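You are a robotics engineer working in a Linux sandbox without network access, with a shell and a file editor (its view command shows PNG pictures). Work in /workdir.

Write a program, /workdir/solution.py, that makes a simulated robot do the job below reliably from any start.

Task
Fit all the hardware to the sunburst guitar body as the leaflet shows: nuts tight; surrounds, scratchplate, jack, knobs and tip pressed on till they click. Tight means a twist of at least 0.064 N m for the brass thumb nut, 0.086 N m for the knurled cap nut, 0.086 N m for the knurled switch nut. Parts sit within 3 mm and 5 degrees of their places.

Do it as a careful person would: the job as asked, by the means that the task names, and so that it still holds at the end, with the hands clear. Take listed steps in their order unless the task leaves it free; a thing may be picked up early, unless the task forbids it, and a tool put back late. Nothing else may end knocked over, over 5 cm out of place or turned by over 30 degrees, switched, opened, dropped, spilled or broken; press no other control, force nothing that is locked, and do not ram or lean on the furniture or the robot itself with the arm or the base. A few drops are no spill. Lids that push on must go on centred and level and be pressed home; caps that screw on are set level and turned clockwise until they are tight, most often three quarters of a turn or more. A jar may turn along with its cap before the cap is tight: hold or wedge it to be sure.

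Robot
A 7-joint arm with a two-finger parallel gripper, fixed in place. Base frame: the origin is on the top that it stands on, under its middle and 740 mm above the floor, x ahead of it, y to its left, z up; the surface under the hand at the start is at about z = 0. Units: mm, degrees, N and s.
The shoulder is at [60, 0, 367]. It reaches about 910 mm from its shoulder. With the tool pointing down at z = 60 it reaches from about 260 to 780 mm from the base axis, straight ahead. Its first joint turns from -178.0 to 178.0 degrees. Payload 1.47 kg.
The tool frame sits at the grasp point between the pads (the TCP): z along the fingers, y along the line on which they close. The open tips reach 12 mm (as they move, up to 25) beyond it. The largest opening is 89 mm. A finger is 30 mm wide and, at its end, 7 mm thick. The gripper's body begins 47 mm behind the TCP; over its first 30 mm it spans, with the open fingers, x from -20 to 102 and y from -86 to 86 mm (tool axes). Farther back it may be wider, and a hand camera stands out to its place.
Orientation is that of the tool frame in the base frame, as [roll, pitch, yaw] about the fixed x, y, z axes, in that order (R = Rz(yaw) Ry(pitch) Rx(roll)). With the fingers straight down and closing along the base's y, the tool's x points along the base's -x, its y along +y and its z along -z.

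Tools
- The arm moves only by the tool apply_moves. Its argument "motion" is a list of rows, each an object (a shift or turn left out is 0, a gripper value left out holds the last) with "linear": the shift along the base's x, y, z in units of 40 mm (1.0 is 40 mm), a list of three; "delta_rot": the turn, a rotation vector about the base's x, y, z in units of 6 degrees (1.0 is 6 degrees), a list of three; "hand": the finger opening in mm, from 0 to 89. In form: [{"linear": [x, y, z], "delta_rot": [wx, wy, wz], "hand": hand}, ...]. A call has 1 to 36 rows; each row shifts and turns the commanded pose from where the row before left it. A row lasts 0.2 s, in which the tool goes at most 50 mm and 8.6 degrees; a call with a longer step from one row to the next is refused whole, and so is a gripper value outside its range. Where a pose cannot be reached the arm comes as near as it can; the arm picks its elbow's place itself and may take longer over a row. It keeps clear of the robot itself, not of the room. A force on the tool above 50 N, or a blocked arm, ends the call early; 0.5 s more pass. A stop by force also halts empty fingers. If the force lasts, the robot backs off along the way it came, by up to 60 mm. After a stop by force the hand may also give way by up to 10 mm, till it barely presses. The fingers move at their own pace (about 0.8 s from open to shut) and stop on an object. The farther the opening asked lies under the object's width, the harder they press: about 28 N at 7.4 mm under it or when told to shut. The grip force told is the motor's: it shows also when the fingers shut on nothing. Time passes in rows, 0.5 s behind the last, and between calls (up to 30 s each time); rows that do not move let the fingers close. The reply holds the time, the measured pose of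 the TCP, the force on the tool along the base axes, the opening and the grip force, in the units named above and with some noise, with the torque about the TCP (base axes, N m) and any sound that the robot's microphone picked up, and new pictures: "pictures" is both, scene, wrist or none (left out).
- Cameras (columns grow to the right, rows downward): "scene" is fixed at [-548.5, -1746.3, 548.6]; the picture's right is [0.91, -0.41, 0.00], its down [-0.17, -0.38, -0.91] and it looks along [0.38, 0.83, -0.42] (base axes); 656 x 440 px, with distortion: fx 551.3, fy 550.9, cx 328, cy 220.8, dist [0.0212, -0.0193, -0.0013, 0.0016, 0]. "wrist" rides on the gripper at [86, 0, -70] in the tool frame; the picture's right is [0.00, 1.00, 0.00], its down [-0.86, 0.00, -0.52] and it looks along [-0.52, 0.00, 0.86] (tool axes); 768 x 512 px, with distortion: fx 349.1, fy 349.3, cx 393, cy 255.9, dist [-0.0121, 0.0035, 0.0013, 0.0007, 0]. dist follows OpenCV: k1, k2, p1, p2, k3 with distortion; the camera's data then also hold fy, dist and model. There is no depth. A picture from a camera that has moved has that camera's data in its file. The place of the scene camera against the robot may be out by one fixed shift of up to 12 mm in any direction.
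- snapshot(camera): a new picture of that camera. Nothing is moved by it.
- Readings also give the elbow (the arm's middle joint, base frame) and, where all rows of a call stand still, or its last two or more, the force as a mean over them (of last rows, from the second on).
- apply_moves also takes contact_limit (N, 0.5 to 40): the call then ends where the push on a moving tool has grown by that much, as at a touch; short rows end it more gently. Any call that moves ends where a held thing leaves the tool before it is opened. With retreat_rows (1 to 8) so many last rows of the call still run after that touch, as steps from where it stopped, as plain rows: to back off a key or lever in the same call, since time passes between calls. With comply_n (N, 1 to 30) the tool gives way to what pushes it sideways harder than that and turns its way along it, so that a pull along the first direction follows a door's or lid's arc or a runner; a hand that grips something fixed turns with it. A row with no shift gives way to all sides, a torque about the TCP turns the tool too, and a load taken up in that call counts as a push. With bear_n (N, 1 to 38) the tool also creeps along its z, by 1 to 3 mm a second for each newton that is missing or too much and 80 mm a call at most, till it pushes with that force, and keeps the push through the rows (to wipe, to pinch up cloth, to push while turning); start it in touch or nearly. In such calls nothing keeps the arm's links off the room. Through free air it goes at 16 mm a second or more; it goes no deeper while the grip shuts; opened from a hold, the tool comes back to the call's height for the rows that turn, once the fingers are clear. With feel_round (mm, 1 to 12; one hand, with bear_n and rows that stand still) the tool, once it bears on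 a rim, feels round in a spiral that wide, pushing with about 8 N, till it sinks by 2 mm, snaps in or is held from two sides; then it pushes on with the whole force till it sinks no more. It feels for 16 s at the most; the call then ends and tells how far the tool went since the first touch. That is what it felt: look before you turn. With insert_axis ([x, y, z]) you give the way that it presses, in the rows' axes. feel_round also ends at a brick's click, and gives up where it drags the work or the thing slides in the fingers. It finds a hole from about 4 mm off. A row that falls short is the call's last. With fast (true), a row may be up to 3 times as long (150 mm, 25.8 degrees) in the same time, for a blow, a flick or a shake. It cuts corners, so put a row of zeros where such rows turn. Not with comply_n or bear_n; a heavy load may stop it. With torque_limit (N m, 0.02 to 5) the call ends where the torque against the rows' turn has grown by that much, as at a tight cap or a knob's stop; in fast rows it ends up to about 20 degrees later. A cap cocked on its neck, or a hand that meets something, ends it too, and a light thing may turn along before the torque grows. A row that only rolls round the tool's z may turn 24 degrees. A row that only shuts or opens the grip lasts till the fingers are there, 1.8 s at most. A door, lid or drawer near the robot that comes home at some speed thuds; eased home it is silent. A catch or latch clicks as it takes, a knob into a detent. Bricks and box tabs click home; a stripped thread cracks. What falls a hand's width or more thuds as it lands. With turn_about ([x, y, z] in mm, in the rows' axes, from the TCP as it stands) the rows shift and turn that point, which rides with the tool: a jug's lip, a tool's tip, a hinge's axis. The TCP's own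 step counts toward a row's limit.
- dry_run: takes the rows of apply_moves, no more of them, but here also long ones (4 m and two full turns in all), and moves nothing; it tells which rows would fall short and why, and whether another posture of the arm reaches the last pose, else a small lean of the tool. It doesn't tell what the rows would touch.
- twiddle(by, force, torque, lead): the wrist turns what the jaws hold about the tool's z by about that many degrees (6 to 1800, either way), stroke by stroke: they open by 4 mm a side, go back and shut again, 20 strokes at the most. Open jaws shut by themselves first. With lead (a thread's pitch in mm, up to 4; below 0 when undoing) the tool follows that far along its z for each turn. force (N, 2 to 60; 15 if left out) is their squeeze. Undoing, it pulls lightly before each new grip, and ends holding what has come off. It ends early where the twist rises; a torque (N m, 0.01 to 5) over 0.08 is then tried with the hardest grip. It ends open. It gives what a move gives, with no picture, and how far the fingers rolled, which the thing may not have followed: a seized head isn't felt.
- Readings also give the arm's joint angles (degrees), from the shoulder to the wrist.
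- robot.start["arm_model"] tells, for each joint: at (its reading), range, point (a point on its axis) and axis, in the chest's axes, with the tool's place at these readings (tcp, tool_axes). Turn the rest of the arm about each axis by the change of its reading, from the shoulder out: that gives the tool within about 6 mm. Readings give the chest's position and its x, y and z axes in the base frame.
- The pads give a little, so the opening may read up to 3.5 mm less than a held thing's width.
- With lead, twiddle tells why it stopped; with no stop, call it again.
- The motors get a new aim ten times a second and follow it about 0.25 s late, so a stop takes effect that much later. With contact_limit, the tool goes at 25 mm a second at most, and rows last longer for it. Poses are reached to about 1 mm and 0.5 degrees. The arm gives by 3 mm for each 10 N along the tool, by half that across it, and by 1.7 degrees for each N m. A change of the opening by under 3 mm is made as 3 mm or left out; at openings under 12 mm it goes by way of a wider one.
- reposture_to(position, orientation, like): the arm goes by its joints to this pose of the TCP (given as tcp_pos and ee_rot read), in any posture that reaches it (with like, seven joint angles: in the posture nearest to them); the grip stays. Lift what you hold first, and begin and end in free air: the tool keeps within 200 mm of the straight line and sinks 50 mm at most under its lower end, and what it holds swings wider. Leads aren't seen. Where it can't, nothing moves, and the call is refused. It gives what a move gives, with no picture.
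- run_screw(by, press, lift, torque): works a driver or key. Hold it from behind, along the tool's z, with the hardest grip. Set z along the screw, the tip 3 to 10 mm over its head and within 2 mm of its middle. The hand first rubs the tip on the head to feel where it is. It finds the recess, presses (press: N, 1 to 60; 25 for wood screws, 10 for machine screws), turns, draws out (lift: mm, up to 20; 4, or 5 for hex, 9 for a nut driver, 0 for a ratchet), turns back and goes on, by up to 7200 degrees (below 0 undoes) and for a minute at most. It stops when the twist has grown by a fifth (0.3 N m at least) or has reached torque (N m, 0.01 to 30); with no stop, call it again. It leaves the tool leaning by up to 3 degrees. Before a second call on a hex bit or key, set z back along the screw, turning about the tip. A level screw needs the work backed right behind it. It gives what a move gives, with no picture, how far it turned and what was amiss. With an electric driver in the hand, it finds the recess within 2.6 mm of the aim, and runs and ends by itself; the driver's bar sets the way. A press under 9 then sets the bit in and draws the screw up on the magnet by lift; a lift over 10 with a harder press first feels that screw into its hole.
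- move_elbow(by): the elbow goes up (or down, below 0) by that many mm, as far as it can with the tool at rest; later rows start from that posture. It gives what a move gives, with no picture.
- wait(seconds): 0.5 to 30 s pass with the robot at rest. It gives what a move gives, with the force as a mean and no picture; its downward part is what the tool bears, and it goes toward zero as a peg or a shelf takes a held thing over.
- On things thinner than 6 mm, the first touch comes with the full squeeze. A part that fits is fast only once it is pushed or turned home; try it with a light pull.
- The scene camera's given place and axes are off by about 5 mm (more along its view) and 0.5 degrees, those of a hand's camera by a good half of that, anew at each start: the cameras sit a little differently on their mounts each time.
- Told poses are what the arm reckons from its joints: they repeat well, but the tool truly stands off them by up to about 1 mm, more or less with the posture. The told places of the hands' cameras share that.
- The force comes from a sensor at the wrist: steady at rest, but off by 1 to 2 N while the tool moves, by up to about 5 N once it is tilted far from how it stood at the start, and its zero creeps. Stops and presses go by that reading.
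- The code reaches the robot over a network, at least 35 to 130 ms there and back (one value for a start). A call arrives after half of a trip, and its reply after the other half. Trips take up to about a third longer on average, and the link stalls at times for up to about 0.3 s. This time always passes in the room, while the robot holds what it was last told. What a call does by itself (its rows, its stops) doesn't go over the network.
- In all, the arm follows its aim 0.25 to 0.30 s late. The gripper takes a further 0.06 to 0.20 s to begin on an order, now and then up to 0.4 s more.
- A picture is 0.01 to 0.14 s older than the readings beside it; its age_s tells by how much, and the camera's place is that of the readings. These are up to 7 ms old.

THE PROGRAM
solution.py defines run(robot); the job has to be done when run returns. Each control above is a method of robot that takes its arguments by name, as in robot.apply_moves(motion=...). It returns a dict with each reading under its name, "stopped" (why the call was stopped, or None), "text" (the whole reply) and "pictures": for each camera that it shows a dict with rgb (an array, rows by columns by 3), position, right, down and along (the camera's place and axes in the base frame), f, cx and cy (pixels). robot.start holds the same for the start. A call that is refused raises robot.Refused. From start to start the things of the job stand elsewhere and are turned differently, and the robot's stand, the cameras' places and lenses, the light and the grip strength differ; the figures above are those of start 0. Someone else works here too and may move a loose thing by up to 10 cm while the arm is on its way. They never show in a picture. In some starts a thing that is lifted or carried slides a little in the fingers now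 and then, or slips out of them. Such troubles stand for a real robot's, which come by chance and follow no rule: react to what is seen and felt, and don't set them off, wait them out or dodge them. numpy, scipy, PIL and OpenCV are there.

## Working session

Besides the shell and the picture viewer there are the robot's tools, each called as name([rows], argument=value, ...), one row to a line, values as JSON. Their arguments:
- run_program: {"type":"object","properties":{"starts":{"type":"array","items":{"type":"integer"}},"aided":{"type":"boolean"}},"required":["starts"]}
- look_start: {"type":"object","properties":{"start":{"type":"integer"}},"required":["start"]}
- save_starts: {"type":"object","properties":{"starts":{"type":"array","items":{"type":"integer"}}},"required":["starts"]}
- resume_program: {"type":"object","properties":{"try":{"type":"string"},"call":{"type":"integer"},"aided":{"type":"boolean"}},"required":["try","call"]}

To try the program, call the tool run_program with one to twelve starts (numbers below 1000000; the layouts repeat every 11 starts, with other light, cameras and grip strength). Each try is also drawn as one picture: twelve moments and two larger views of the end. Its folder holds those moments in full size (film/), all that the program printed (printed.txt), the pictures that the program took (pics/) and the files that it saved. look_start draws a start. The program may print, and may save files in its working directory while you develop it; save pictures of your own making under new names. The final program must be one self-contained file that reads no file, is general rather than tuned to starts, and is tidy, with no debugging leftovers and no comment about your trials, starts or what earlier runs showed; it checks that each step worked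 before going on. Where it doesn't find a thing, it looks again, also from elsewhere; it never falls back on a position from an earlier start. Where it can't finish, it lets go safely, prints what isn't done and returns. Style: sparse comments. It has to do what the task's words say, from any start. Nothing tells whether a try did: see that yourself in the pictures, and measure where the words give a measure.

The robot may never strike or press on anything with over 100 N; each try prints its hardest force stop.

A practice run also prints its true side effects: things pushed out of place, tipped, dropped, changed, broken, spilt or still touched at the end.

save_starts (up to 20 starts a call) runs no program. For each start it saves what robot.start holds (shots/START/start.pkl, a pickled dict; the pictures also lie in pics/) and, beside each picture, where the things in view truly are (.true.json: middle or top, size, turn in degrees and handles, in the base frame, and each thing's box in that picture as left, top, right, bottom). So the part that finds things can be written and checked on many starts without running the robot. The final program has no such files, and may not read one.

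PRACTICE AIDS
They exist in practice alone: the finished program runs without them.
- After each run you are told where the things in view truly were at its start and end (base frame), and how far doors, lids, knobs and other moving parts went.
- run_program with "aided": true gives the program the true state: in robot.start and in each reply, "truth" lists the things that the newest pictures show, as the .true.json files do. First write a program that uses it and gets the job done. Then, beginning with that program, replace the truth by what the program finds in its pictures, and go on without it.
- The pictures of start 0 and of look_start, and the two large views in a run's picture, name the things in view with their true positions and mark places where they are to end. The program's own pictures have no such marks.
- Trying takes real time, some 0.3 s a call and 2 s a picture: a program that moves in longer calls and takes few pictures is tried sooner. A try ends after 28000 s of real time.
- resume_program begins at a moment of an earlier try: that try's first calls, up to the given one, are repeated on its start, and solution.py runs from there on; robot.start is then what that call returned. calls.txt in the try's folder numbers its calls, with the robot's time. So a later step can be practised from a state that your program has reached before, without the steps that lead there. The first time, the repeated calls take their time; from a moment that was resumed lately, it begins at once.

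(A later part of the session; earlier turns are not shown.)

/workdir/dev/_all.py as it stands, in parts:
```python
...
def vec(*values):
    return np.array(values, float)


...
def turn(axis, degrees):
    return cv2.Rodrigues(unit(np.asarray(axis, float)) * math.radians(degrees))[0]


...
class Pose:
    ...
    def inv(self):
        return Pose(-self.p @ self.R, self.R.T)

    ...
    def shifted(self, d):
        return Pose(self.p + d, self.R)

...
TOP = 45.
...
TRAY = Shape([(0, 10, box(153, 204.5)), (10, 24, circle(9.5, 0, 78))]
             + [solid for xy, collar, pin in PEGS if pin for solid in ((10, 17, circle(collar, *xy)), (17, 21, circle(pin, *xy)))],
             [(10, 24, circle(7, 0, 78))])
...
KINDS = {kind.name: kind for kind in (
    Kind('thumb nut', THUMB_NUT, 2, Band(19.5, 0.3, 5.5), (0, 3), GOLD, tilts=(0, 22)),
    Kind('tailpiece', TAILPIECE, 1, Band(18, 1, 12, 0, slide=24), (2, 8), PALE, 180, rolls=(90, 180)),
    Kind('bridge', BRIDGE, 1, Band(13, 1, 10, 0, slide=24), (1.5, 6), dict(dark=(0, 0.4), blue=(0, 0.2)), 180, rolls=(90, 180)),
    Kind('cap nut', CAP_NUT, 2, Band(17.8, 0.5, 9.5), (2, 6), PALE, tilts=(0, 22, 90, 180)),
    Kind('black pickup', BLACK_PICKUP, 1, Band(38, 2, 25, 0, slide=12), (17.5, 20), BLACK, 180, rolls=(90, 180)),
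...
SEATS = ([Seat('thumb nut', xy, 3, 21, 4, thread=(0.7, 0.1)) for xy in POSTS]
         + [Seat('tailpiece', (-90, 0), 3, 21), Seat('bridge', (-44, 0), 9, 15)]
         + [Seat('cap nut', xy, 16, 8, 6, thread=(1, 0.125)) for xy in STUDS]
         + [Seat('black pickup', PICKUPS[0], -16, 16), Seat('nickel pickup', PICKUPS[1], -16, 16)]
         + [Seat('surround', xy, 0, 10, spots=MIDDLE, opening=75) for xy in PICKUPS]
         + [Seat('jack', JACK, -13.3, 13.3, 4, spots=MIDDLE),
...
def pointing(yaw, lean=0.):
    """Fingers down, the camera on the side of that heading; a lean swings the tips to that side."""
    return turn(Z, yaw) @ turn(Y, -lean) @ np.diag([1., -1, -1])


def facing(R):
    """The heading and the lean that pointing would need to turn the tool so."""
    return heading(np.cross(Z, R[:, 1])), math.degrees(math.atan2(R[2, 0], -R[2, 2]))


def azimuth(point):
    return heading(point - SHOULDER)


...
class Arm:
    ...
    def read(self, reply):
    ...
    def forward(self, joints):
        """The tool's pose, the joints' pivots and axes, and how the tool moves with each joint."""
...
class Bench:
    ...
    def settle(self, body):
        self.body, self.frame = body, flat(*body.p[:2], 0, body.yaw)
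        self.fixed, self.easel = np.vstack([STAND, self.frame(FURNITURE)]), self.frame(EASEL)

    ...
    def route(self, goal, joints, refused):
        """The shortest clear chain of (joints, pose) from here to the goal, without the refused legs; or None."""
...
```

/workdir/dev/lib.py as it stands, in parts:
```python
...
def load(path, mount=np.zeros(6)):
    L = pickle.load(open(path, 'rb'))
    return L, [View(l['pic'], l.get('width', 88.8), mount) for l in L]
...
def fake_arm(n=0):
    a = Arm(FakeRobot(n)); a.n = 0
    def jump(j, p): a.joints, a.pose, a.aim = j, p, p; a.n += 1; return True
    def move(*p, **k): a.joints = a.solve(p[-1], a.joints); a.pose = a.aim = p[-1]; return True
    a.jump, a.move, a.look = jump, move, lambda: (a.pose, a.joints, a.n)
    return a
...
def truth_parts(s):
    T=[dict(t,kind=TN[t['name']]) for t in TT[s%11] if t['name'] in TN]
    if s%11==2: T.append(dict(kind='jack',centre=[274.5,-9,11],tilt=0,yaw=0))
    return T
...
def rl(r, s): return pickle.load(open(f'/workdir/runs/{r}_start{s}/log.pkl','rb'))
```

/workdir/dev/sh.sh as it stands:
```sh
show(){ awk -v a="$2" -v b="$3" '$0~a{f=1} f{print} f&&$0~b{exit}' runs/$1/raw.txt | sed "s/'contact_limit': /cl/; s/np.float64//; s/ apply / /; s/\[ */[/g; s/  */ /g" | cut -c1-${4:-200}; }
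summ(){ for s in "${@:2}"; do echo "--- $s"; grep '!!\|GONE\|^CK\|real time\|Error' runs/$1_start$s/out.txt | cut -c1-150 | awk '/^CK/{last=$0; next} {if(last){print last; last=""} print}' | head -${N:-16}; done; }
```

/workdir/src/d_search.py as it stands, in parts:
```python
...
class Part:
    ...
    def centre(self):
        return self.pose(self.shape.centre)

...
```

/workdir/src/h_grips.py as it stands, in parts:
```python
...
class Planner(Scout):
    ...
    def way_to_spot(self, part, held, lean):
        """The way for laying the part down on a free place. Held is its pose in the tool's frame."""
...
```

run_program(starts=[22,23,24,25,27,29,32], aided=true)

```text
start 22: the simulator could not run this start; take another

start 23: the program ran to its end; ended at 3222 s after 1178 calls; force stops 5, the hardest at 78 N; side effects: none; picture: runs/032_start23/film.png
truly, at the start (base frame, mm): guitar bridge middle [205.0, -130.0, 7.0], turned -88.0 degrees; guitar tailpiece middle [360.0, -165.0, 7.0], turned 89.0 degrees; blue block battery middle [405.0, -396.0, 9.0], turned -112.0 degrees; knurled cap nut middle [249.0, -249.0, 19.0], turned -102.0 degrees; brass thumb nut middle [151.0, -290.0, 13.0], turned -103.0 degrees; knurled cap nut middle [217.0, -286.0, 16.0], turned -114.0 degrees; cream scratchplate middle [518.0, -228.0, 7.0], turned 132.0 degrees; knurled switch nut middle [295.0, -229.0, 14.0], turned -79.0 degrees; amber switch tip middle [409.0, -116.0, 6.0], turned -67.0 degrees; gold volume knob middle [336.0, -387.0, 8.0], turned -106.0 degrees; gold volume knob middle [266.0, -178.0, 18.0], turned 87.0 degrees; black tone knob middle [368.0, -219.0, 8.0], turned -25.0 degrees; black tone knob middle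 [427.0, -328.0, 8.0], turned -58.0 degrees; round jack cup middle [396.0, -267.0, 11.0], turned -20.0 degrees; guitar body leaflet middle [546.0, 110.0, 133.0], turned -90.0 degrees; sunburst guitar body middle [285.0, 109.0, 36.0], turned -90.0 degrees
truly, at the end (base frame, mm): guitar bridge middle [284.0, 162.0, 61.0], turned 91.0 degrees; guitar tailpiece middle [283.0, 207.0, 55.0], turned 91.0 degrees; nickel humbucker middle [286.0, 28.0, 42.0], turned -89.0 degrees; black humbucker middle [286.0, 118.0, 42.0], turned 91.0 degrees; black switch washer middle [365.0, -30.0, 46.0], turned 20.0 degrees; brass thumb nut middle [247.0, 161.0, 51.0], turned 97.0 degrees; knurled cap nut middle [242.0, 207.0, 67.0], turned 60.0 degrees; brass thumb nut middle [321.0, 162.0, 51.0], turned -5.0 degrees; knurled cap nut middle [324.0, 208.0, 67.0], turned 41.0 degrees; cream pickup surround middle [285.0, 117.0, 49.0], turned -89.0 degrees; cream pickup surround middle [286.0, 27.0, 49.0], turned 91.0 degrees; cream scratchplate middle [212.0, 35.0, 45.0], turned -89.0 degrees; knurled switch nut middle [365.0, -30.0, 51.0], turned -14.0 degrees; amber switch tip middle [365.0, -30.0, 68.0], turned -71.0 degrees; gold volume knob middle [203.0, 204.0, 56.0], turned -44.0 degrees; gold volume knob middle [196.0, 154.0, 56.0], turned -121.0 degrees
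All the hardware is fitted.

start 24: the simulator could not run this start; take another

start 25: the simulator could not run this start; take another

start 27: the simulator could not run this start; take another

start 29: the program ran to its end; ended at 2524 s after 853 calls; force stops 0; side effects: none; picture: runs/032_start29/film.png
truly, at the start (base frame, mm): guitar bridge middle [205.0, -82.0, 7.0], turned -87.0 degrees; guitar tailpiece middle [618.0, -120.0, 7.0], turned 53.0 degrees; blue block battery middle [405.0, -93.0, 9.0], turned -104.0 degrees; black switch washer middle [313.0, -254.0, 18.0], turned -90.0 degrees; brass thumb nut middle [209.0, -174.0, 13.0], turned -121.0 degrees; knurled cap nut middle [352.0, -160.0, 16.0], turned -76.0 degrees; brass thumb nut middle [212.0, -236.0, 13.0], turned -87.0 degrees; knurled cap nut middle [294.0, -206.0, 16.0], turned -74.0 degrees; cream pickup surround middle [336.0, 613.0, 4.0], turned -57.0 degrees; cream scratchplate middle [462.0, -241.0, 7.0], turned -112.0 degrees; knurled switch nut middle [279.0, -146.0, 14.0], turned -83.0 degrees; amber switch tip middle [482.0, -76.0, 6.0], turned 67.0 degrees; gold volume knob middle [239.0, -60.0, 12.0], turned -175.0 degrees; gold volume knob middle [354.0, -241.0, 21.0], turned 133.0 degrees; black tone knob middle [160.0, -230.0, 8.0], turned -156.0 degrees; black tone knob middle [311.0, -99.0, 8.0], turned 91.0 degrees
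truly, at the end (base frame, mm): guitar bridge middle [332.0, 212.0, 61.0], turned 90.0 degrees; guitar tailpiece middle [333.0, 259.0, 55.0], turned -90.0 degrees; nickel humbucker middle [333.0, 79.0, 42.0], turned 90.0 degrees; black humbucker middle [333.0, 169.0, 42.0], turned -90.0 degrees; black switch washer middle [411.0, 21.0, 46.0], turned -75.0 degrees; brass thumb nut middle [370.0, 212.0, 51.0], turned -3.0 degrees; knurled cap nut middle [292.0, 258.0, 67.0], turned -82.0 degrees; brass thumb nut middle [296.0, 212.0, 51.0], turned 72.0 degrees; knurled cap nut middle [374.0, 258.0, 67.0], turned -36.0 degrees; cream pickup surround middle [333.0, 78.0, 49.0], turned 90.0 degrees; cream pickup surround middle [333.0, 168.0, 49.0], turned -90.0 degrees; cream scratchplate middle [259.0, 87.0, 45.0], turned -90.0 degrees; knurled switch nut middle [411.0, 20.0, 51.0], turned -90.0 degrees; gold volume knob middle [236.0, -62.0, 12.0], turned -178.0 degrees; gold volume knob middle [532.0, -256.0, 12.0], turned 134.0 degrees; black tone knob middle [160.0, -230.0, 8.0], turned -156.0 degrees
Stopped: the way is barred.
Not fitted: gold knob, gold knob, black knob, black knob, tip.

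start 32: the simulator could not run this start; take another
```

```bash
cd /workdir; ls runs | grep 032; for s in 22 24 25 27 32; do ls -la runs/032_start$s 2>/dev/null | head -8; tail -2 runs/032_start$s/raw.txt 2>/dev/null | cut -c1-200; done; . dev/sh.sh; N=40 summ 032 23 29; free -m
```

```text
032_start22
032_start23
032_start24
032_start25
032_start27
032_start29
032_start32
total 140
drwxr-xr-x  4 agent agent   4096 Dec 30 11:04 .
drwxr-xr-x 69 agent agent   4096 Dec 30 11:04 ..
drwxr-xr-x  2 agent agent   4096 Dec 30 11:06 .link
-rw-r--r--  1 agent agent      0 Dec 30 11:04 out.txt
drwxr-xr-x  2 agent agent   4096 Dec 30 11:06 pics
-rw-r--r--  1 agent agent      0 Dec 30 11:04 printed.txt
-rw-r--r--  1 agent agent   9736 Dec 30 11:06 raw.txt
77 t124 repos 0    -> [367.  -44.7  76.2] [180.  -11.1  26.9] F [-0.2  0.  -0.1] Mz 0.0 w 88.8  [ -64    2   14  156   29   21 -104]
78 t125 apply 1   {'pictures': 'wrist'} -> [366.9 -44.8  76.1] [-179.9  -11.1   26.9] F [-0.1 -0.2 -0.2] Mz 0.0 w 88.8  
total 140
drwxr-xr-x  4 agent agent   4096 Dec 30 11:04 .
drwxr-xr-x 69 agent agent   4096 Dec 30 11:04 ..
drwxr-xr-x  2 agent agent   4096 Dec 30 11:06 .link
-rw-r--r--  1 agent agent      0 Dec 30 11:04 out.txt
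drwxr-xr-x  2 agent agent   4096 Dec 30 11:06 pics
-rw-r--r--  1 agent agent      0 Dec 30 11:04 printed.txt
-rw-r--r--  1 agent agent   8781 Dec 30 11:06 raw.txt
70 t118 repos 0    -> [366.1 -45.3  76.5] [-180.   -11.    50.9] F [0.  0.3 0.1] Mz 0.01 w 88.7  [ -27  -14    3  174   35   20 -108]
71 t119 apply 1   {'pictures': 'wrist'} -> [366.2 -45.3  76.5] [-180.   -11.    50.9] F [0.1 0.2 0.1] Mz 0.01 w 88.7  
total 140
drwxr-xr-x  4 agent agent   4096 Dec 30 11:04 .
drwxr-xr-x 69 agent agent   4096 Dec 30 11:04 ..
drwxr-xr-x  2 agent agent   4096 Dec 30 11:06 .link
-rw-r--r--  1 agent agent      0 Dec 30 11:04 out.txt
drwxr-xr-x  2 agent agent   4096 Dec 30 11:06 pics
-rw-r--r--  1 agent agent      0 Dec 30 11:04 printed.txt
-rw-r--r--  1 agent agent   9249 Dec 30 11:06 raw.txt
73 t121 repos 0    -> [367.1 -44.1  76.3] [179.8 -11.2  72.8] F [-0.1  0.4  0. ] Mz 0.01 w 88.7  [   2   -6   -5  167   32   20 -106]
74 t122 apply 1   {'pictures': 'wrist'} -> [367.1 -44.1  76.3] [179.8 -11.2  72.8] F [-0.4  0.4  0. ] Mz 0.0 w 88.7  
total 140
drwxr-xr-x  4 agent agent   4096 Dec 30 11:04 .
drwxr-xr-x 69 agent agent   4096 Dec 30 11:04 ..
drwxr-xr-x  2 agent agent   4096 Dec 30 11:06 .link
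-rw-r--r--  1 agent agent      0 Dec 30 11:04 out.txt
drwxr-xr-x  2 agent agent   4096 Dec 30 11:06 pics
-rw-r--r--  1 agent agent      0 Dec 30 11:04 printed.txt
-rw-r--r--  1 agent agent  10002 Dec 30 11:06 raw.txt
79 t132 repos 0    -> [366.5 -45.2  76.6] [-180.   -11.1   79.4] F [-0.2  0.3  0.2] Mz 0.0 w 88.8  [ -12    0   16  160   32   21 -105]
80 t133 apply 1   {'pictures': 'wrist'} -> [366.5 -45.2  76.6] [-180.   -11.1   79.4] F [-0.4  0.1  0.5] Mz -0.01 w 88.8  
total 140
drwxr-xr-x  4 agent agent   4096 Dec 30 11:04 .
drwxr-xr-x 69 agent agent   4096 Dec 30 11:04 ..
drwxr-xr-x  2 agent agent   4096 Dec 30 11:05 .link
-rw-r--r--  1 agent agent      0 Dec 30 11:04 out.txt
drwxr-xr-x  2 agent agent   4096 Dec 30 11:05 pics
-rw-r--r--  1 agent agent      0 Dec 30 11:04 printed.txt
-rw-r--r--  1 agent agent   8987 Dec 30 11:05 raw.txt
71 t111 repos 0    -> [366.9 -45.   76.3] [-179.9  -11.    80.8] F [ 0.   0.3 -0.2] Mz -0.01 w 88.8  [   5  -12    1  173   34   20 -107]
72 t111 apply 1   {'pictures': 'wrist'} -> [367.  -44.9  76.3] [-179.9  -11.    80.8] F [-0.1  0.3 -0.2] Mz -0.01 w 88.8  
--- 23
CK n=1 t=392.7 call=137 real=1043 cpu=104
  !! drag t460 v49: the guitar did not slide
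  !! drag t503 v54: the guitar did not slide
  !! drag t545 v59: the guitar did not slide
CK n=13 t=2110.1 call=729 real=2892 cpu=183
  !! take t2179 v170: the fingers missed the washer
  !! leave t2225 v176: the part has left the fingers
  !! insert t2293 v186: the part has left the fingers
CK n=19 t=2964.2 call=1063 real=4139 cpu=237
  !! leave t3014 v243: the part has left the fingers
CK n=20 t=3181.7 call=1161 real=4393 cpu=264
real time 4461
--- 29
CK n=6 t=1393.7 call=401 real=2091 cpu=130
  !! insert t1424 v91: the part has left the fingers
CK n=15 t=2260.6 call=738 real=3207 cpu=173
  !! insert t2335 v171: the part has left the fingers
  !! lay t2417 v183: the way is barred
  !! lay t2417 v183: the way is barred
  !! lay t2417 v183: the way is barred
  !! lay t2417 v183: the way is barred
  !! lay t2417 v183: the way is barred
  !! lay t2417 v183: the way is barred
  !! lay t2417 v183: the way is barred
  !! lay t2417 v183: the way is barred
  !! lay t2417 v183: the way is barred
  !! lay t2417 v183: the way is barred
  !! lay t2417 v183: the way is barred
  !! lay t2417 v183: the way is barred
  !! lay t2417 v183: the way is barred
  !! drag t2463 v183: the way is barred
real time 3492
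               total        used        free      shared  buff/cache   available
Mem:            3984         345        3477          13         388        3639
Swap:              0           0           0
```

```bash
cd /workdir; dmesg 2>/dev/null | tail -3; cut -c1-170 runs/032_start23/out.txt | grep -v '^  aim' | head -70; grep -n 'force on the tool\|blocked' runs/032_start23/raw.txt | cut -c1-330
```

```text
  take_stock 20 missing []
CK n=0 t=133.4 call=82 real=741 cpu=102
== thumb nut
  inspect v38 thumb nut [ 407.9 -134.2   12.9] t0 s0.68 [true-est [-0.4  1.   0.1] t0]
  take thumb nut lean 0>0 roll 13 bite 4.8 w19.7 miss [ 0.   0.  -0.4]
  insert off [-0.3  0.5  4.9] F[-0.1 -0.1  0.3] clicks 0
  screw True off [-0.1  0.  -0.4]
  gap v42 0.1 [true-est [-1.2  0.6  0.1] t0]
CK n=1 t=392.7 call=137 real=1043 cpu=104
== thumb nut
  inspect v45 black pickup [-324.9   -8.7   12.9] t0 s0.52 [true-est [-0.7  0.1  0.1] t0]
  take black pickup lean 0>0 roll 21 bite 7.5 w37.9 miss [0.7 0.  0.1]
  lay [-411.  -229.8   13.2] t0
  spot_guitar [-11.4  -0.8  45. ] -0.3
  !! drag t460 v49: the guitar did not slide
  spot_guitar [-11.3  -0.9  45. ] -0.3
== thumb nut
  spot_guitar [-28.3  -1.9  45. ] -0.6
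  !! drag t503 v54: the guitar did not slide
  spot_guitar [-28.4  -1.9  45. ] -0.6
== thumb nut
  spot_guitar [-48.9  -2.4  45. ] -1.0
  !! drag t545 v59: the guitar did not slide
  spot_guitar [-48.8  -2.3  45. ] -1.1
== thumb nut
  spot_guitar [-94.2  -2.8  45. ] -1.4
  drag -42 True dragged -93.7
  inspect v67 thumb nut [ 349.4 -110.2   12.9] t0 s0.69 [true-est [0.  1.  0.1] t0]
  take thumb nut lean 0>0 roll -71 bite 4.8 w18.7 miss [-0.2  0.   0.3]
  insert off [ 0.9 -0.5  4.5] F[-0.4 -0.5 -0.2] clicks 0
  screw True off [ 1.8 -0.3 -1. ]
  gap v71 0.3 [true-est [-0.5 -0.2  0.1] t0]
CK n=2 t=853.1 call=280 real=1479 cpu=129
== tailpiece
  inspect v74 tailpiece [283.4  75.5   6.5] t0 s0.69 [true-est [-1.   0.3  0.5] t0]
  take tailpiece lean 0>0 roll 28 bite 10.0 w18.0 miss [ 0.4  0.  -0.2]
  insert off [-0.1 -0.3  0.4] F[-0.3  0.1 -0.3] clicks 0
  gap v78 0.7 [true-est [-1.   0.7  0.5] t0]
CK n=3 t=902.6 call=305 real=1519 cpu=131
== bridge
  inspect v81 bridge [247.9 -79.5   5.2] t0 s0.62 [true-est [-0.4  0.3  1.8] t0]
  take bridge lean -10>-10 roll 43 bite 6.7 w12.7 miss [0.  0.  0.1]
  lay [ 409.8 -251.1    5.3] t0
  inspect v85 bridge [ 410.6 -250.6    5.2] t0 s0.65 [true-est [-0.1  0.5  1.8] t0]
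  take bridge lean 0>0 roll -90 bite 8.5 w12.7 miss [0.7 0.  0.4]
  insert off [-0.6  0.3  0.8] F[-0.3 -0.6 -0.3] clicks 0
  gap v89 -0.1 [true-est [-0.8  0.7  1.8] t0]
CK n=4 t=996.4 call=350 real=1591 cpu=135
== cap nut
  inspect v92 cap nut [403.6 -67.3  15.9] t0 s0.56 [true-est [-0.1  0.2  0.1] t0]
  take cap nut lean 0>0 roll -44 bite 4.5 w17.5 miss [0.5 0.  0.1]
  start_thread True
  insert off [-0.2  0.   7.6] F[-0.3  0.1 -0.5] clicks 0
  screw True off [ 0.2  0.5 -2.3]
  gap v96 0.2 [true-est [-1.3  0.6  0.1] t0]
CK n=5 t=1253.5 call=408 real=1881 cpu=138
== cap nut
  inspect v99 cap nut [365.7 -36.   19.3] t27 s0.50 [true-est [ 0.8  0.9 -0.3] t28]
  take cap nut lean 17>-10 roll 44 bite 6.7 w18.0 miss [-0.2  0.   0.6]
  lay [ 410.  -229.5    6.3] t0
  inspect v103 cap nut [ 410.3 -229.1    5.9] t0 s0.57 [true-est [0.2 1.  0.1] t0]
  take cap nut lean 0>0 roll 1 bite 7.5 w17.5 miss [0.1 0.  0.2]
  start_thread True
  insert off [0.4 0.1 7.6] F[-0.2 -0.5 -0.5] clicks 0
  screw True off [ 0.6 -1.   0.5]
  gap v107 -0.1 [true-est [-1.5  0.1  0.1] t0]
CK n=6 t=1552.0 call=485 real=2221 cpu=144
== black pickup
  inspect v110 black pickup [-410.1 -231.5   12.9] t0 s0.53 [true-est [-0.3  0.9  0.1] t0]
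  take black pickup lean 0>0 roll 90 bite 7.5 w37.9 miss [-0.4  0.   0.3]
177:162 t446 apply 16 [ 0.2 94.5  0. ]   -> [-14.9  -4.6  15. ] [-178.6    1.1   89.6] F [0.  0.2 0.6] Mz 0.0 w 44.4 stops so far: 1, the hardest at 58 N ; stopped in row 7: the force on the tool passed its limit at 58 N (the readings are from after the stop); the commanded pose is now the measured one 
199:180 t488 apply 14 [ 0.5 83.3  0. ]   -> [-21.4  -3.5  15.1] [-179.5    0.9   89.3] F [ 2.5 -0.1  0.5] Mz 0.02 w 43.9 stops so far: 2, the hardest at 58 N ; stopped in row 7: the force on the tool passed its limit at 50 N (the readings are from after the stop); the commanded pose is now the measured one 
221:198 t530 apply 12 [ 0.7 66.3  0. ]   -> [-23.5  -4.7  15.5] [-178.     1.5   88.8] F [-0.1  0.3 -0.5] Mz 0.02 w 43.9 stops so far: 3, the hardest at 58 N ; stopped in row 9: the force on the tool passed its limit at 50 N (the readings are from after the stop); the commanded pose is now the measured one 
909:761 t2174 apply 1  0.0  -> [ 583.6 -223.6  -18. ] [-179.7    0.2  -89.9] F [ 0.1 -0.5 -0.7] Mz 0.0 w 0.0 stops so far: 4, the hardest at 78 N ; stopped in row 1: the force on the tool passed its limit at 78 N (the readings are from after the stop); the commanded pose is now the measured one 
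936:784 t2225 apply 11 [ 0.   0.  54.9]  {'contact_limit': 8} -> [ 583.6 -216.3  -18. ] [-179.9    0.1  -89.8] F [-0.2 -0.3  0.2] Mz -0.02 w 0.0 stops so far: 5, the hardest at 78 N ; stopped in row 1: the force on the tool passed its limit at 71 N (the readings are from after the stop); the commanded pose is now the measured on
```

View /workdir/runs/032_start23/film.png

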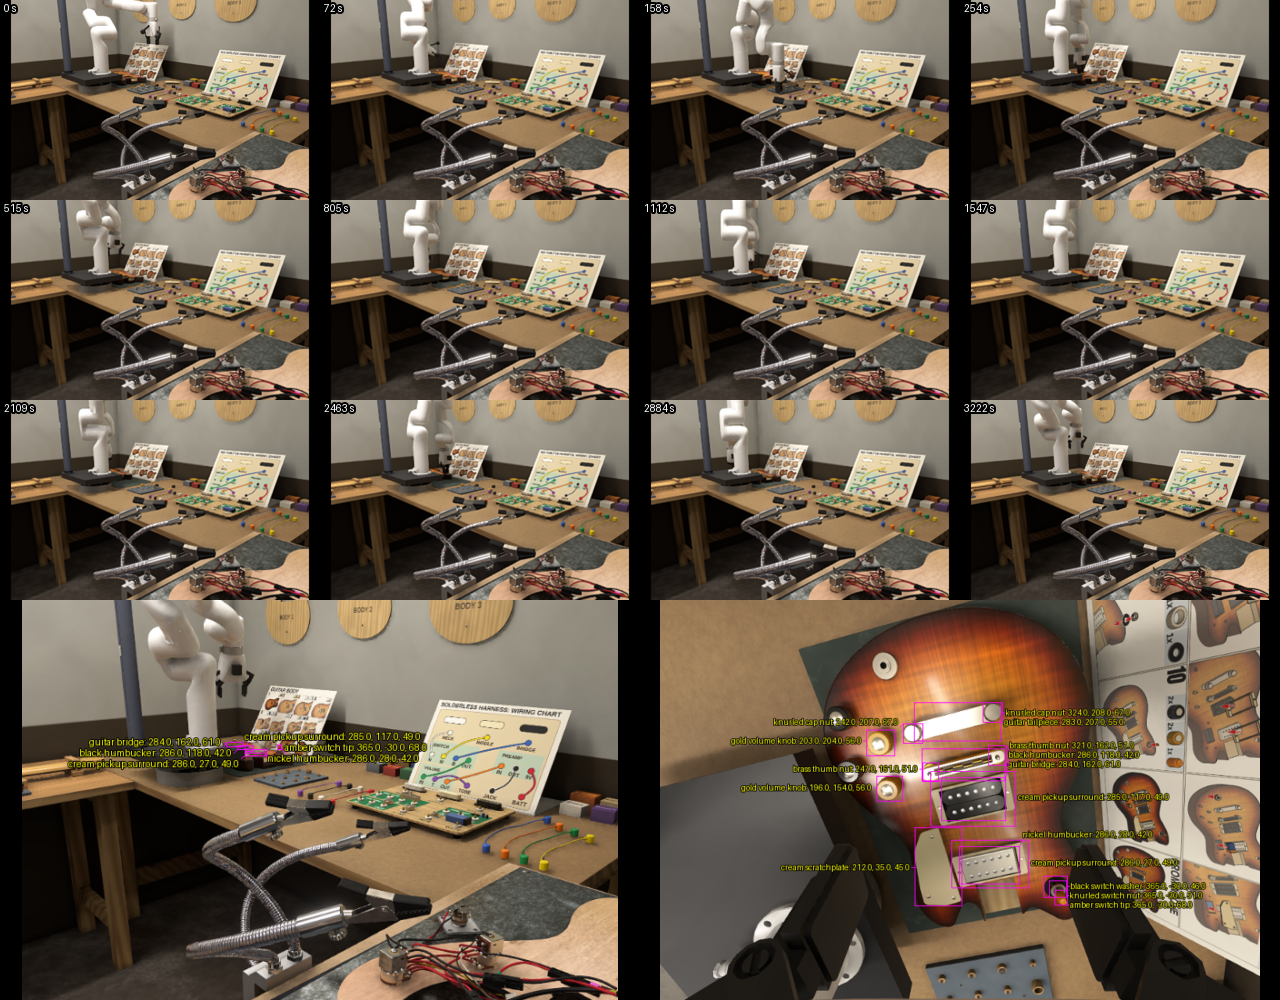

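```bash
cd /workdir && . dev/sh.sh; show 032_start23 '^159 ' '^165 ' 190; show 032_start23 '^214 ' '^220 ' 190; echo; awk '/^CK n=13/{f=1} f' runs/032_start23/out.txt | grep -v '^  aim' | cut -c1-150 | head -24; show 032_start23 '^758 ' '^763 ' 200;  show 032_start23 '^780 ' '^785 ' 200
```

```text
159 t438 1 {'pictures': 'wrist'} -> [0.5 -0.1 83. ] [-179.9 -0.1 89.8] F [0. -0.1 0.1] Mz 0.01 w 44.4 
160 t442 13 [0.2 1.2 -60.6] {cl6.0} -> [-0.9 0.3 22.5] [179.8 0.3 89.8] F [0.2 -0.3 0. ] Mz 0.01 w 44.4 
161 t444 5 [-0.3 -0.9 -9.1] {cl4.0} -> [0.3 -0.4 15.7] [-179.8 -0.1 89.8] F [0.1 0.2 0.8] Mz -0.01 w 44.4 stopped in row 5: CONTACT 
162 t446 16 [0.2 94.5 0. ] -> [-14.9 -4.6 15. ] [-178.6 1.1 89.6] F [0. 0.2 0.6] Mz 0.0 w 44.4 stops so far: 1, the hardest at 58 N ; stopped in row 7: the force on the tool passed its limit
163 t447 1 [-0. -4.5 0. ] -> [-10.4 -4.4 15.1] [-178.7 1. 89.5] F [0. -0.2 0.2] Mz 0.02 w 44.4 stops so far: 1, the hardest at 58 N 
164 t450 14 [0. 0. 68.3] {cl15} -> [0.8 -5.1 83.7] [-178.7 1. 89.5] F [0.3 -0.1 -0.1] Mz 0.01 w 44.4 stops so far: 1, the hardest at 58 N 
165 t452 1 89.0 -> [0.7 -5. 83.5] [-178.7 1. 89.5] F [0.1 -0.1 0. ] Mz 0.01 w 88.8 stops so far: 1, the hardest at 58 N 
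214 t570 13 [0. 0.5 -60.8] {cl6.0} -> [0.1 -0.2 22.6] [-179.7 0.2 88.8] F [0. 0. -0.2] Mz 0.01 w 43.7 stops so far: 3, the hardest at 58 N 
215 t572 5 [0.2 0.1 -9.2] {cl4.0} -> [-0.3 0.2 16.2] [-179.9 -0.1 89. ] F [-0.1 0.1 -0.1] Mz 0.01 w 43.7 stops so far: 3, the hardest at 58 N ; stopped in row 5: CONTACT 
216 t574 8 [0.9 46.1 0. ] -> [-33.9 -4.8 13.9] [-179.1 1.4 88.4] F [-1.1 -20.4 3.8] Mz -0.1 w 43.9 stops so far: 3, the hardest at 58 N 
217 t576 3 [0.2 12.5 0. ] -> [-49.4 -2.8 14.6] [-179.4 1.2 88.5] F [-0.7 -14.5 4.2] Mz -0.13 w 43.2 stops so far: 3, the hardest at 58 N 
218 t577 2 [-3.1 -9.5 -1.6] -> [-50.5 -2.5 14.7] [179.9 0.1 89. ] F [2.2 0.7 -0.4] Mz -0.02 w 43.2 stops so far: 3, the hardest at 58 N 
219 t578 1 [-0.1 -4.5 0. ] -> [-45.4 -2.8 14.9] [179.9 0. 89. ] F [1.8 1. 0.1] Mz -0.03 w 43.2 stops so far: 3, the hardest at 58 N 
220 t582 14 [0. 0. 68.5] {cl15} -> [0.4 -3.7 82.7] [180. 0.1 89.1] F [0. 0. -0.4] Mz 0.02 w 43.7 stops so far: 3, the hardest at 58 N 

CK n=13 t=2110.1 call=729 real=2892 cpu=183
== washer
  inspect v165 washer [419.2   0.5  15.3] t15 s0.62 [true-est [-0.8  1.4 -0.3] t14]
  take washer lean -5>-2 roll 55 bite 4.6 w31.7 miss [ 0.2  0.  -0.2]
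  lay [ 410.  -230.2    4.8] t12
  inspect v169 washer [ 409.7 -230.5    1.2] t0 s0.65 [true-est [-0.2  0.3 -0.2] t0]
  !! take t2179 v170: the fingers missed the washer
  spot_guitar [-172.    -2.8   45. ] -0.5
== washer
  inspect v175 washer [ 409.3 -224.1    1.2] t0 s0.66 [true-est [ 0.2  0.9 -0.2] t0]
  !! leave t2225 v176: the part has left the fingers
  spot_guitar [-171.9   -2.8   45. ] -0.5
  look_about v182 [ 409.6 -224.2    0. ] missing []
== washer
  inspect v185 washer [ 410.  -206.5    1.2] t0 s0.67 [true-est [-0.4  0.3 -0.2] t0]
  take washer lean 0>0 roll -3 bite 1.6 w30.5 miss [-1.   0.  -0.9]
  !! insert t2293 v186: the part has left the fingers
  spot_guitar [-172.    -2.6   45. ] -0.5
  look_about v192 [ 427.8 -122.3    0. ] missing []
== washer
  inspect v195 washer [297.7 -47.4  11.2] t0 s0.52 [true-est [-0.2  1.1 -0.2] t0]
  take washer lean 0>0 roll 46 bite 1.6 w30.5 miss [-0.4  0.  -0.8]
  insert off [0.3 0.8 2. ] F[-0.1 -0.6 -1.2] clicks 4
  gap v199 -0.6 [true-est [-1.6  1.1 -0.2] t0]
758 t2168 1 {'pictures': 'wrist'} -> [583.1 -224.4 35. ] [-180. -0.1 -90. ] F [0. -0.2 -1.3] Mz -0.01 w 40.3 stops so far: 3, the hardest at 58 N 
759 t2171 10 [-0.4 0.1 -45.7] {cl6.0} -> [582.8 -225.1 -11.1] [-180. -0.1 -90. ] F [-0.1 -0.3 -1.1] Mz 0.0 w 40.3 stops so far: 3, the hardest at 58 N 
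760 t2173 6 [0.3 -0.2 -10.1] {cl4.0} -> [582.9 -223.9 -20.5] [-180. -0.1 -90. ] F [-0.1 -0.2 -1. ] Mz -0.01 w 40.3 stops so far: 3, the hardest at 58 N 
761 t2174 1 0.0 -> [583.6 -223.6 -18. ] [-179.7 0.2 -89.9] F [0.1 -0.5 -0.7] Mz 0.0 w 0.0 stops so far: 4, the hardest at 78 N ; stopped in row 1: the force on the tool passed its limit at 78 N (the r
762 t2176 1 40.6 -> [583.8 -223.1 -18.4] [-179.6 0.2 -89.8] F [0. -0.2 -1.1] Mz 0.0 w 40.1 stops so far: 4, the hardest at 78 N 
763 t2179 11 [0. 0. 53.7] {cl8} -> [583.9 -222.8 36.1] [-179.6 0.2 -89.8] F [-0.1 -0.3 -1.2] Mz -0.01 w 40.1 stops so far: 4, the hardest at 78 N 
780 t2218 1 {'pictures': 'wrist'} -> [583.2 -216.4 35.5] [-179.9 -0.1 -89.8] F [0. -0.5 -1.3] Mz -0.01 w 40.1 stops so far: 4, the hardest at 78 N 
781 t2221 10 [0.3 0.2 -46.2] {cl6.0} -> [583.4 -216. -10.6] [-179.9 0. -90.3] F [-0.1 -0.3 -1.2] Mz 0.0 w 40.1 stops so far: 4, the hardest at 78 N 
782 t2223 6 [-0.1 0.4 -10.6] {cl4.0} -> [583. -215.8 -20.6] [-180. 0.1 -89.8] F [0. -0.1 -0.8] Mz -0.02 w 40.1 stops so far: 4, the hardest at 78 N ; stopped in row 6: CONTACT 
783 t2225 1 0.0 -> [583. -216. -19.6] [-179.9 0.1 -89.8] F [-1.1 -0.1 2. ] Mz -0.02 w 30.5 stops so far: 4, the hardest at 78 N 
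784 t2225 11 [0. 0. 54.9] {cl8} -> [583.6 -216.3 -18. ] [-179.9 0.1 -89.8] F [-0.2 -0.3 0.2] Mz -0.02 w 0.0 stops so far: 5, the hardest at 78 N ; stopped in row 1: the force on the tool passed its li
## !! leave t2225 v176: the part has left the fingers
785 t2227 1 89.0 -> [583.4 -216.1 -18.5] [-180. 0.1 -89.8] F [-0.2 -0.3 -1.2] Mz -0.01 w 88.3 stops so far: 5, the hardest at 78 N 
```

```bash
cd /workdir && . dev/sh.sh; awk '/^CK n=15/{f=1} f' runs/032_start29/out.txt | cut -c1-170 | head -22; grep -n 'REFUSED' runs/032_start29/raw.txt | head -5 | cut -c1-250; awk '/lay t2417/{exit} {print}' runs/032_start29/raw.txt | tail -8 | cut -c1-230
```

```text
CK n=15 t=2260.6 call=738 real=3207 cpu=173
== gold knob
  inspect v166 gold knob [408.4  19.   21.1] t19 s0.68 [true-est [ 1.1  0.2 -0.1] t20]
  take gold knob lean 9>-10 roll -24 bite 7.6 w24.8 miss [-0.2  0.   0.3]
  lay [450.  131.    7.8] t0
  inspect v170 gold knob [447.7 131.5   7.5] t0 s0.63 [true-est [1.1 0.6 0.5] t0]
  take gold knob lean 0>0 roll 4 bite 10.0 w24.4 miss [-0.5  0.   0.4]
  !! insert t2335 v171: the part has left the fingers
  spot_guitar [-58.8  -3.   45. ] -0.3
  look_about v177 [224.7 114.7   0. ] missing ['gold knob']
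== gold knob
  inspect v182 gold knob [227.5 -96.6  12.5] t88 s0.59 [true-est [ 0.8  1.1 -0.5] t90]
  take gold knob lean 48>-28 roll -70 bite 4.9 w24.4 miss [-0.6  0.   0.4]
  !! lay t2417 v183: the way is barred
  !! lay t2417 v183: the way is barred
  !! lay t2417 v183: the way is barred
  !! lay t2417 v183: the way is barred
  !! lay t2417 v183: the way is barred
  !! lay t2417 v183: the way is barred
  !! lay t2417 v183: the way is barred
  !! lay t2417 v183: the way is barred
  !! lay t2417 v183: the way is barred
970:809 reposture_to REFUSED it found no way there; nothing moved
971:810 reposture_to REFUSED it found no way there; nothing moved
973:812 reposture_to REFUSED it found no way there; nothing moved
975:813 reposture_to REFUSED it found no way there; nothing moved
977:814 reposture_to REFUSED it found no way there; nothing moved
806 t2409 apply 1  0.0  -> [271.  -93.7 -12. ] [-179.8  -48.3  -84.8] F [-0.4  1.5  0.4] Mz 0.06 w 24.4  
807 t2412 apply 11 [ 0.   0.  54.2]  {'contact_limit': 8} -> [271.2 -94.1  41.4] [-179.8  -48.2  -84.8] F [-0.3  1.5  0. ] Mz 0.04 w 24.4  
##   take gold knob lean 48>-28 roll -70 bite 4.9 w24.4 miss [-0.6  0.   0.4]
808 t2414 repos 0    -> [271.2 -93.8 201.3] [-179.9  -48.2  -85. ] F [-0.2  1.4  0.3] Mz 0.03 w 24.4  [-15   9  64 158 137 -67  -9]
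809 reposture_to REFUSED it found no way there; nothing moved
810 reposture_to REFUSED it found no way there; nothing moved
811 t2417 repos 0    -> [271.1 -94.2 271.8] [-179.8  -48.2  -85.2] F [-0.1  1.5  0.3] Mz 0.02 w 24.4  [-23 -19  60 151 152 -66 -45]
812 reposture_to REFUSED it found no way there; nothing moved
```

```bash
cd /workdir && sed -n '805,826p' runs/032_start29/calls.txt | cut -c1-260; grep -n '^80[3-5] ' runs/032_start29/raw.txt | cut -c1-200; python3 - <<'E'
exec(open('/workdir/dev/lib.py').read())
L=rl('032',23)
for i in (46,47,52,57,62): print(i,L[i]['tag'],L[i]['p'],L[i]['q'])
for s in range(11): print(s,[(np.round(t['centre']),t.get('tilt')) for t in truth_parts(s) if t['kind']=='washer'])
E
grep -h -A2 'inspect.* washer' runs/02[789]*/out.txt runs/032_start29/out.txt | grep -v aim | cut -c1-140
```

```text
805 2407.3 s apply_moves
806 2408.7 s apply_moves
807 2411.7 s apply_moves
808 2413.9 s reposture_to
809 2416.7 s reposture_to
810 2436.7 s apply_moves
811 2444.7 s apply_moves
812 2452.7 s apply_moves
813 2460.7 s apply_moves
814 2462.1 s apply_moves
815 2463.4 s apply_moves
816 2465.4 s apply_moves
817 2471.0 s reposture_to
818 2474.5 s reposture_to
819 2475.8 s apply_moves
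820 2478.4 s reposture_to
821 2479.4 s apply_moves
822 2486.6 s apply_moves
823 2489.4 s reposture_to
824 2490.4 s apply_moves
825 2493.5 s apply_moves
826 2495.2 s apply_moves
963:803 t2402 apply 1   {'pictures': 'wrist'} -> [271.3 -94.2  42.1] [-179.7  -48.2  -84.3] F [-0.3  1.4  0.3] Mz 0.04 w 33.6  
964:804 t2405 apply 10 [  0.5   0.4 -45.9]  {'contact_limit': 6.0} -> [270.7 -93.7  -4.3] [179.5 -48.1 -84.3] F [-0.2  1.3  0.3] Mz 0.03 w 33.6  
965:805 t2407 apply 5 [-0.  -0.2 -8.5]  {'contact_limit': 4.0} -> [271.  -93.6 -12.1] [-179.8  -48.3  -84.8] F [-0.2  1.1  0.4] Mz 0.03 w 33.6  
46 take [276.1 442.4  96.6] [ 62.9  27.2   1.  123.4  -1.   29.4 -20. ]
47 drag [284.2 116.4 128. ] [ 29.1 -14.6  -2.1 172.7  -1.1  21.9 -61.8]
52 drag [283.7 128.5 128.5] [ 29.6 -13.5   0.4 171.6  -0.1  22.  -59.6]
57 drag [282.3 146.1 128.5] [ 33.8 -12.   -0.6 170.2  -0.5  21.7 -55.8]
62 drag [282.3 165.9 128.2] [ 36.2  -9.7   0.6 168.2   0.6  21.3 -52.6]
0 [(array([ 313., -304.,   18.]), 0)]
1 [(array([ 286., -301.,   15.]), 14)]
2 [(array([ 313., -154.,   18.]), 0)]
3 [(array([401., -29.,  18.]), 0)]
4 [(array([413., -12.,  15.]), 15)]
5 [(array([458.,  31.,  15.]), 14)]
6 [(array([436.,   6.,  18.]), 0)]
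7 [(array([ 313., -254.,   18.]), 0)]
8 [(array([436.,   6.,  18.]), 0)]
9 [(array([401., -29.,  18.]), 0)]
10 [(array([366.,   6.,  18.]), 0)]
  inspect v26 washer [422.1 -22.5  18.2] t0 s0.53 [true-est [-0.1 -0.7 -0.2] t0]
  take washer lean 0>0 roll 5 bite 3.9 w31.6 miss [ 0.5  0.  -0.8]
--
  inspect v47 washer [421.9 -22.5  18.2] t0 s0.52 [true-est [ 0.1 -0.7 -0.2] t0]
  take washer lean 0>0 roll 5 bite 3.9 w31.6 miss [ 0.5  0.  -1.6]
--
  inspect v152 washer [421.7 -22.4  18.2] t0 s0.55 [true-est [ 0.8  0.6 -0.2] t0]
  take washer lean 0>0 roll 30 bite 3.9 w30.4 miss [ 0.5  0.  -2. ]
```

```bash
cd /workdir && cat >> dev/lib.py <<'E'
def ck_bench(run, s, k=-1, cls=None):
    c=pickle.load(open(f'/workdir/runs/{run}_start{s}/ck.pkl','rb'))[k]; a=fake_arm(s%11); j=(cls or Job)(a)
    a.mount=c['mount']; j.settle(Pose(*c['frame']).shifted(Z*TOP)); j.body=Pose(*c['body']); j.white=c['white']; vars(j).update(c['extra'])
    j.tray=Part(None,Pose(*c['tray']),TRAY); j.fitted=SEATS[:c['n']]
    for n,p,m,sc in c['loose']: j.loose.append(Part(KINDS[n],Pose(*p))); j.loose[-1].merit,j.loose[-1].score=m,sc
    return j
E
cat > /tmp/t2.py <<'E'
exec(open('/workdir/dev/lib.py').read())
j=ck_bench('032',29); a=j.arm; L=rl('032',29); l=L[183]
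K=KINDS['gold knob']; print(l['q'],l['p'])
a.joints=vec(-23,-19,60,151,152,-66,-45); a.pose=a.forward(a.joints)[0]; a.width=24.4; print(a.pose.p,facing(a.pose.R), azimuth(a.pose.p))
j.loose=[p for p in j.loose if not (p.kind is K and p.centre[2]>15)]
c=j.frame([227.5,-96.6,12.5]); tool=Pose(l['p']-Z*54,l['R']); ax=turn(Z,facing(tool.R)[0])
for sgn in (1,-1):
  R=ax@turn(Y,sgn*90); part=Part(K,Pose(c-R@K.shape.centre,R)); held=tool.inv()@part.pose
  if (Pose(R=pointing(0,-28))@held).tilt<30: break
j.held=Part(K,held); w=j.way_to_spot(part,held,-28); print(w.joints,w.top.p,facing(w.top.R))
ref=[]
for i in range(8):
    r=j.route(w.top,w.joints,ref)
    if not r: break
    print([np.round(x[0]).astype(int).tolist() for x in r]); ref.append(vec(a.joints,r[0][0]))
print(a.limits)
E
OMP_NUM_THREADS=1 python3 /tmp/t2.py; awk '/^80[6-9] |^81[0-9] |^82[0-9] /' runs/032_start29/raw.txt | cut -c1-120 | tail -22 | head -8; grep -c REFUSED runs/03[012]*/raw.txt
```

```text
[ 11.7  51.7  35.  156.3 104.1 -65.4  36.3] [235.9 -43.7  87.1]
[238.88 -44.2  317.71] (-84.94124412193615, 48.093618202425596) -13.881200406725329
[-58.22   9.49 -10.51 156.31 -50.42  33.35 -26.58] [ 101.14 -280.79   85.25] (5.043590111882935, -28.0)
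[[-175.  175.]
 [-116.  118.]
 [-175.  175.]
 [  -3.  181.]
 [-175.  175.]
 [ -95.  178.]
 [-175.  175.]]
808 t2414 repos 0    -> [271.2 -93.8 201.3] [-179.9  -48.2  -85. ] F [-0.2  1.4  0.3] Mz 0.03 w 24.4  [-15   9  64 158 1
809 reposture_to REFUSED it found no way there; nothing moved
810 reposture_to REFUSED it found no way there; nothing moved
811 t2417 repos 0    -> [271.1 -94.2 271.8] [-179.8  -48.2  -85.2] F [-0.1  1.5  0.3] Mz 0.02 w 24.4  [-23 -19  60 151 1
812 reposture_to REFUSED it found no way there; nothing moved
813 reposture_to REFUSED it found no way there; nothing moved
814 reposture_to REFUSED it found no way there; nothing moved
815 reposture_to REFUSED it found no way there; nothing moved
runs/030_start0/raw.txt:0
runs/030_start1/raw.txt:0
runs/030_start10/raw.txt:3412
runs/030_start2/raw.txt:0
runs/030_start3/raw.txt:2
runs/030_start7/raw.txt:0
runs/031_start0/raw.txt:0
runs/031_start1/raw.txt:0
runs/031_start10/raw.txt:1
runs/031_start12/raw.txt:0
runs/031_start2/raw.txt:0
runs/031_start3/raw.txt:0
runs/031_start7/raw.txt:0
runs/032_start22/raw.txt:0
runs/032_start23/raw.txt:0
runs/032_start24/raw.txt:0
runs/032_start25/raw.txt:0
runs/032_start27/raw.txt:0
runs/032_start29/raw.txt:15
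runs/032_start32/raw.txt:0
```

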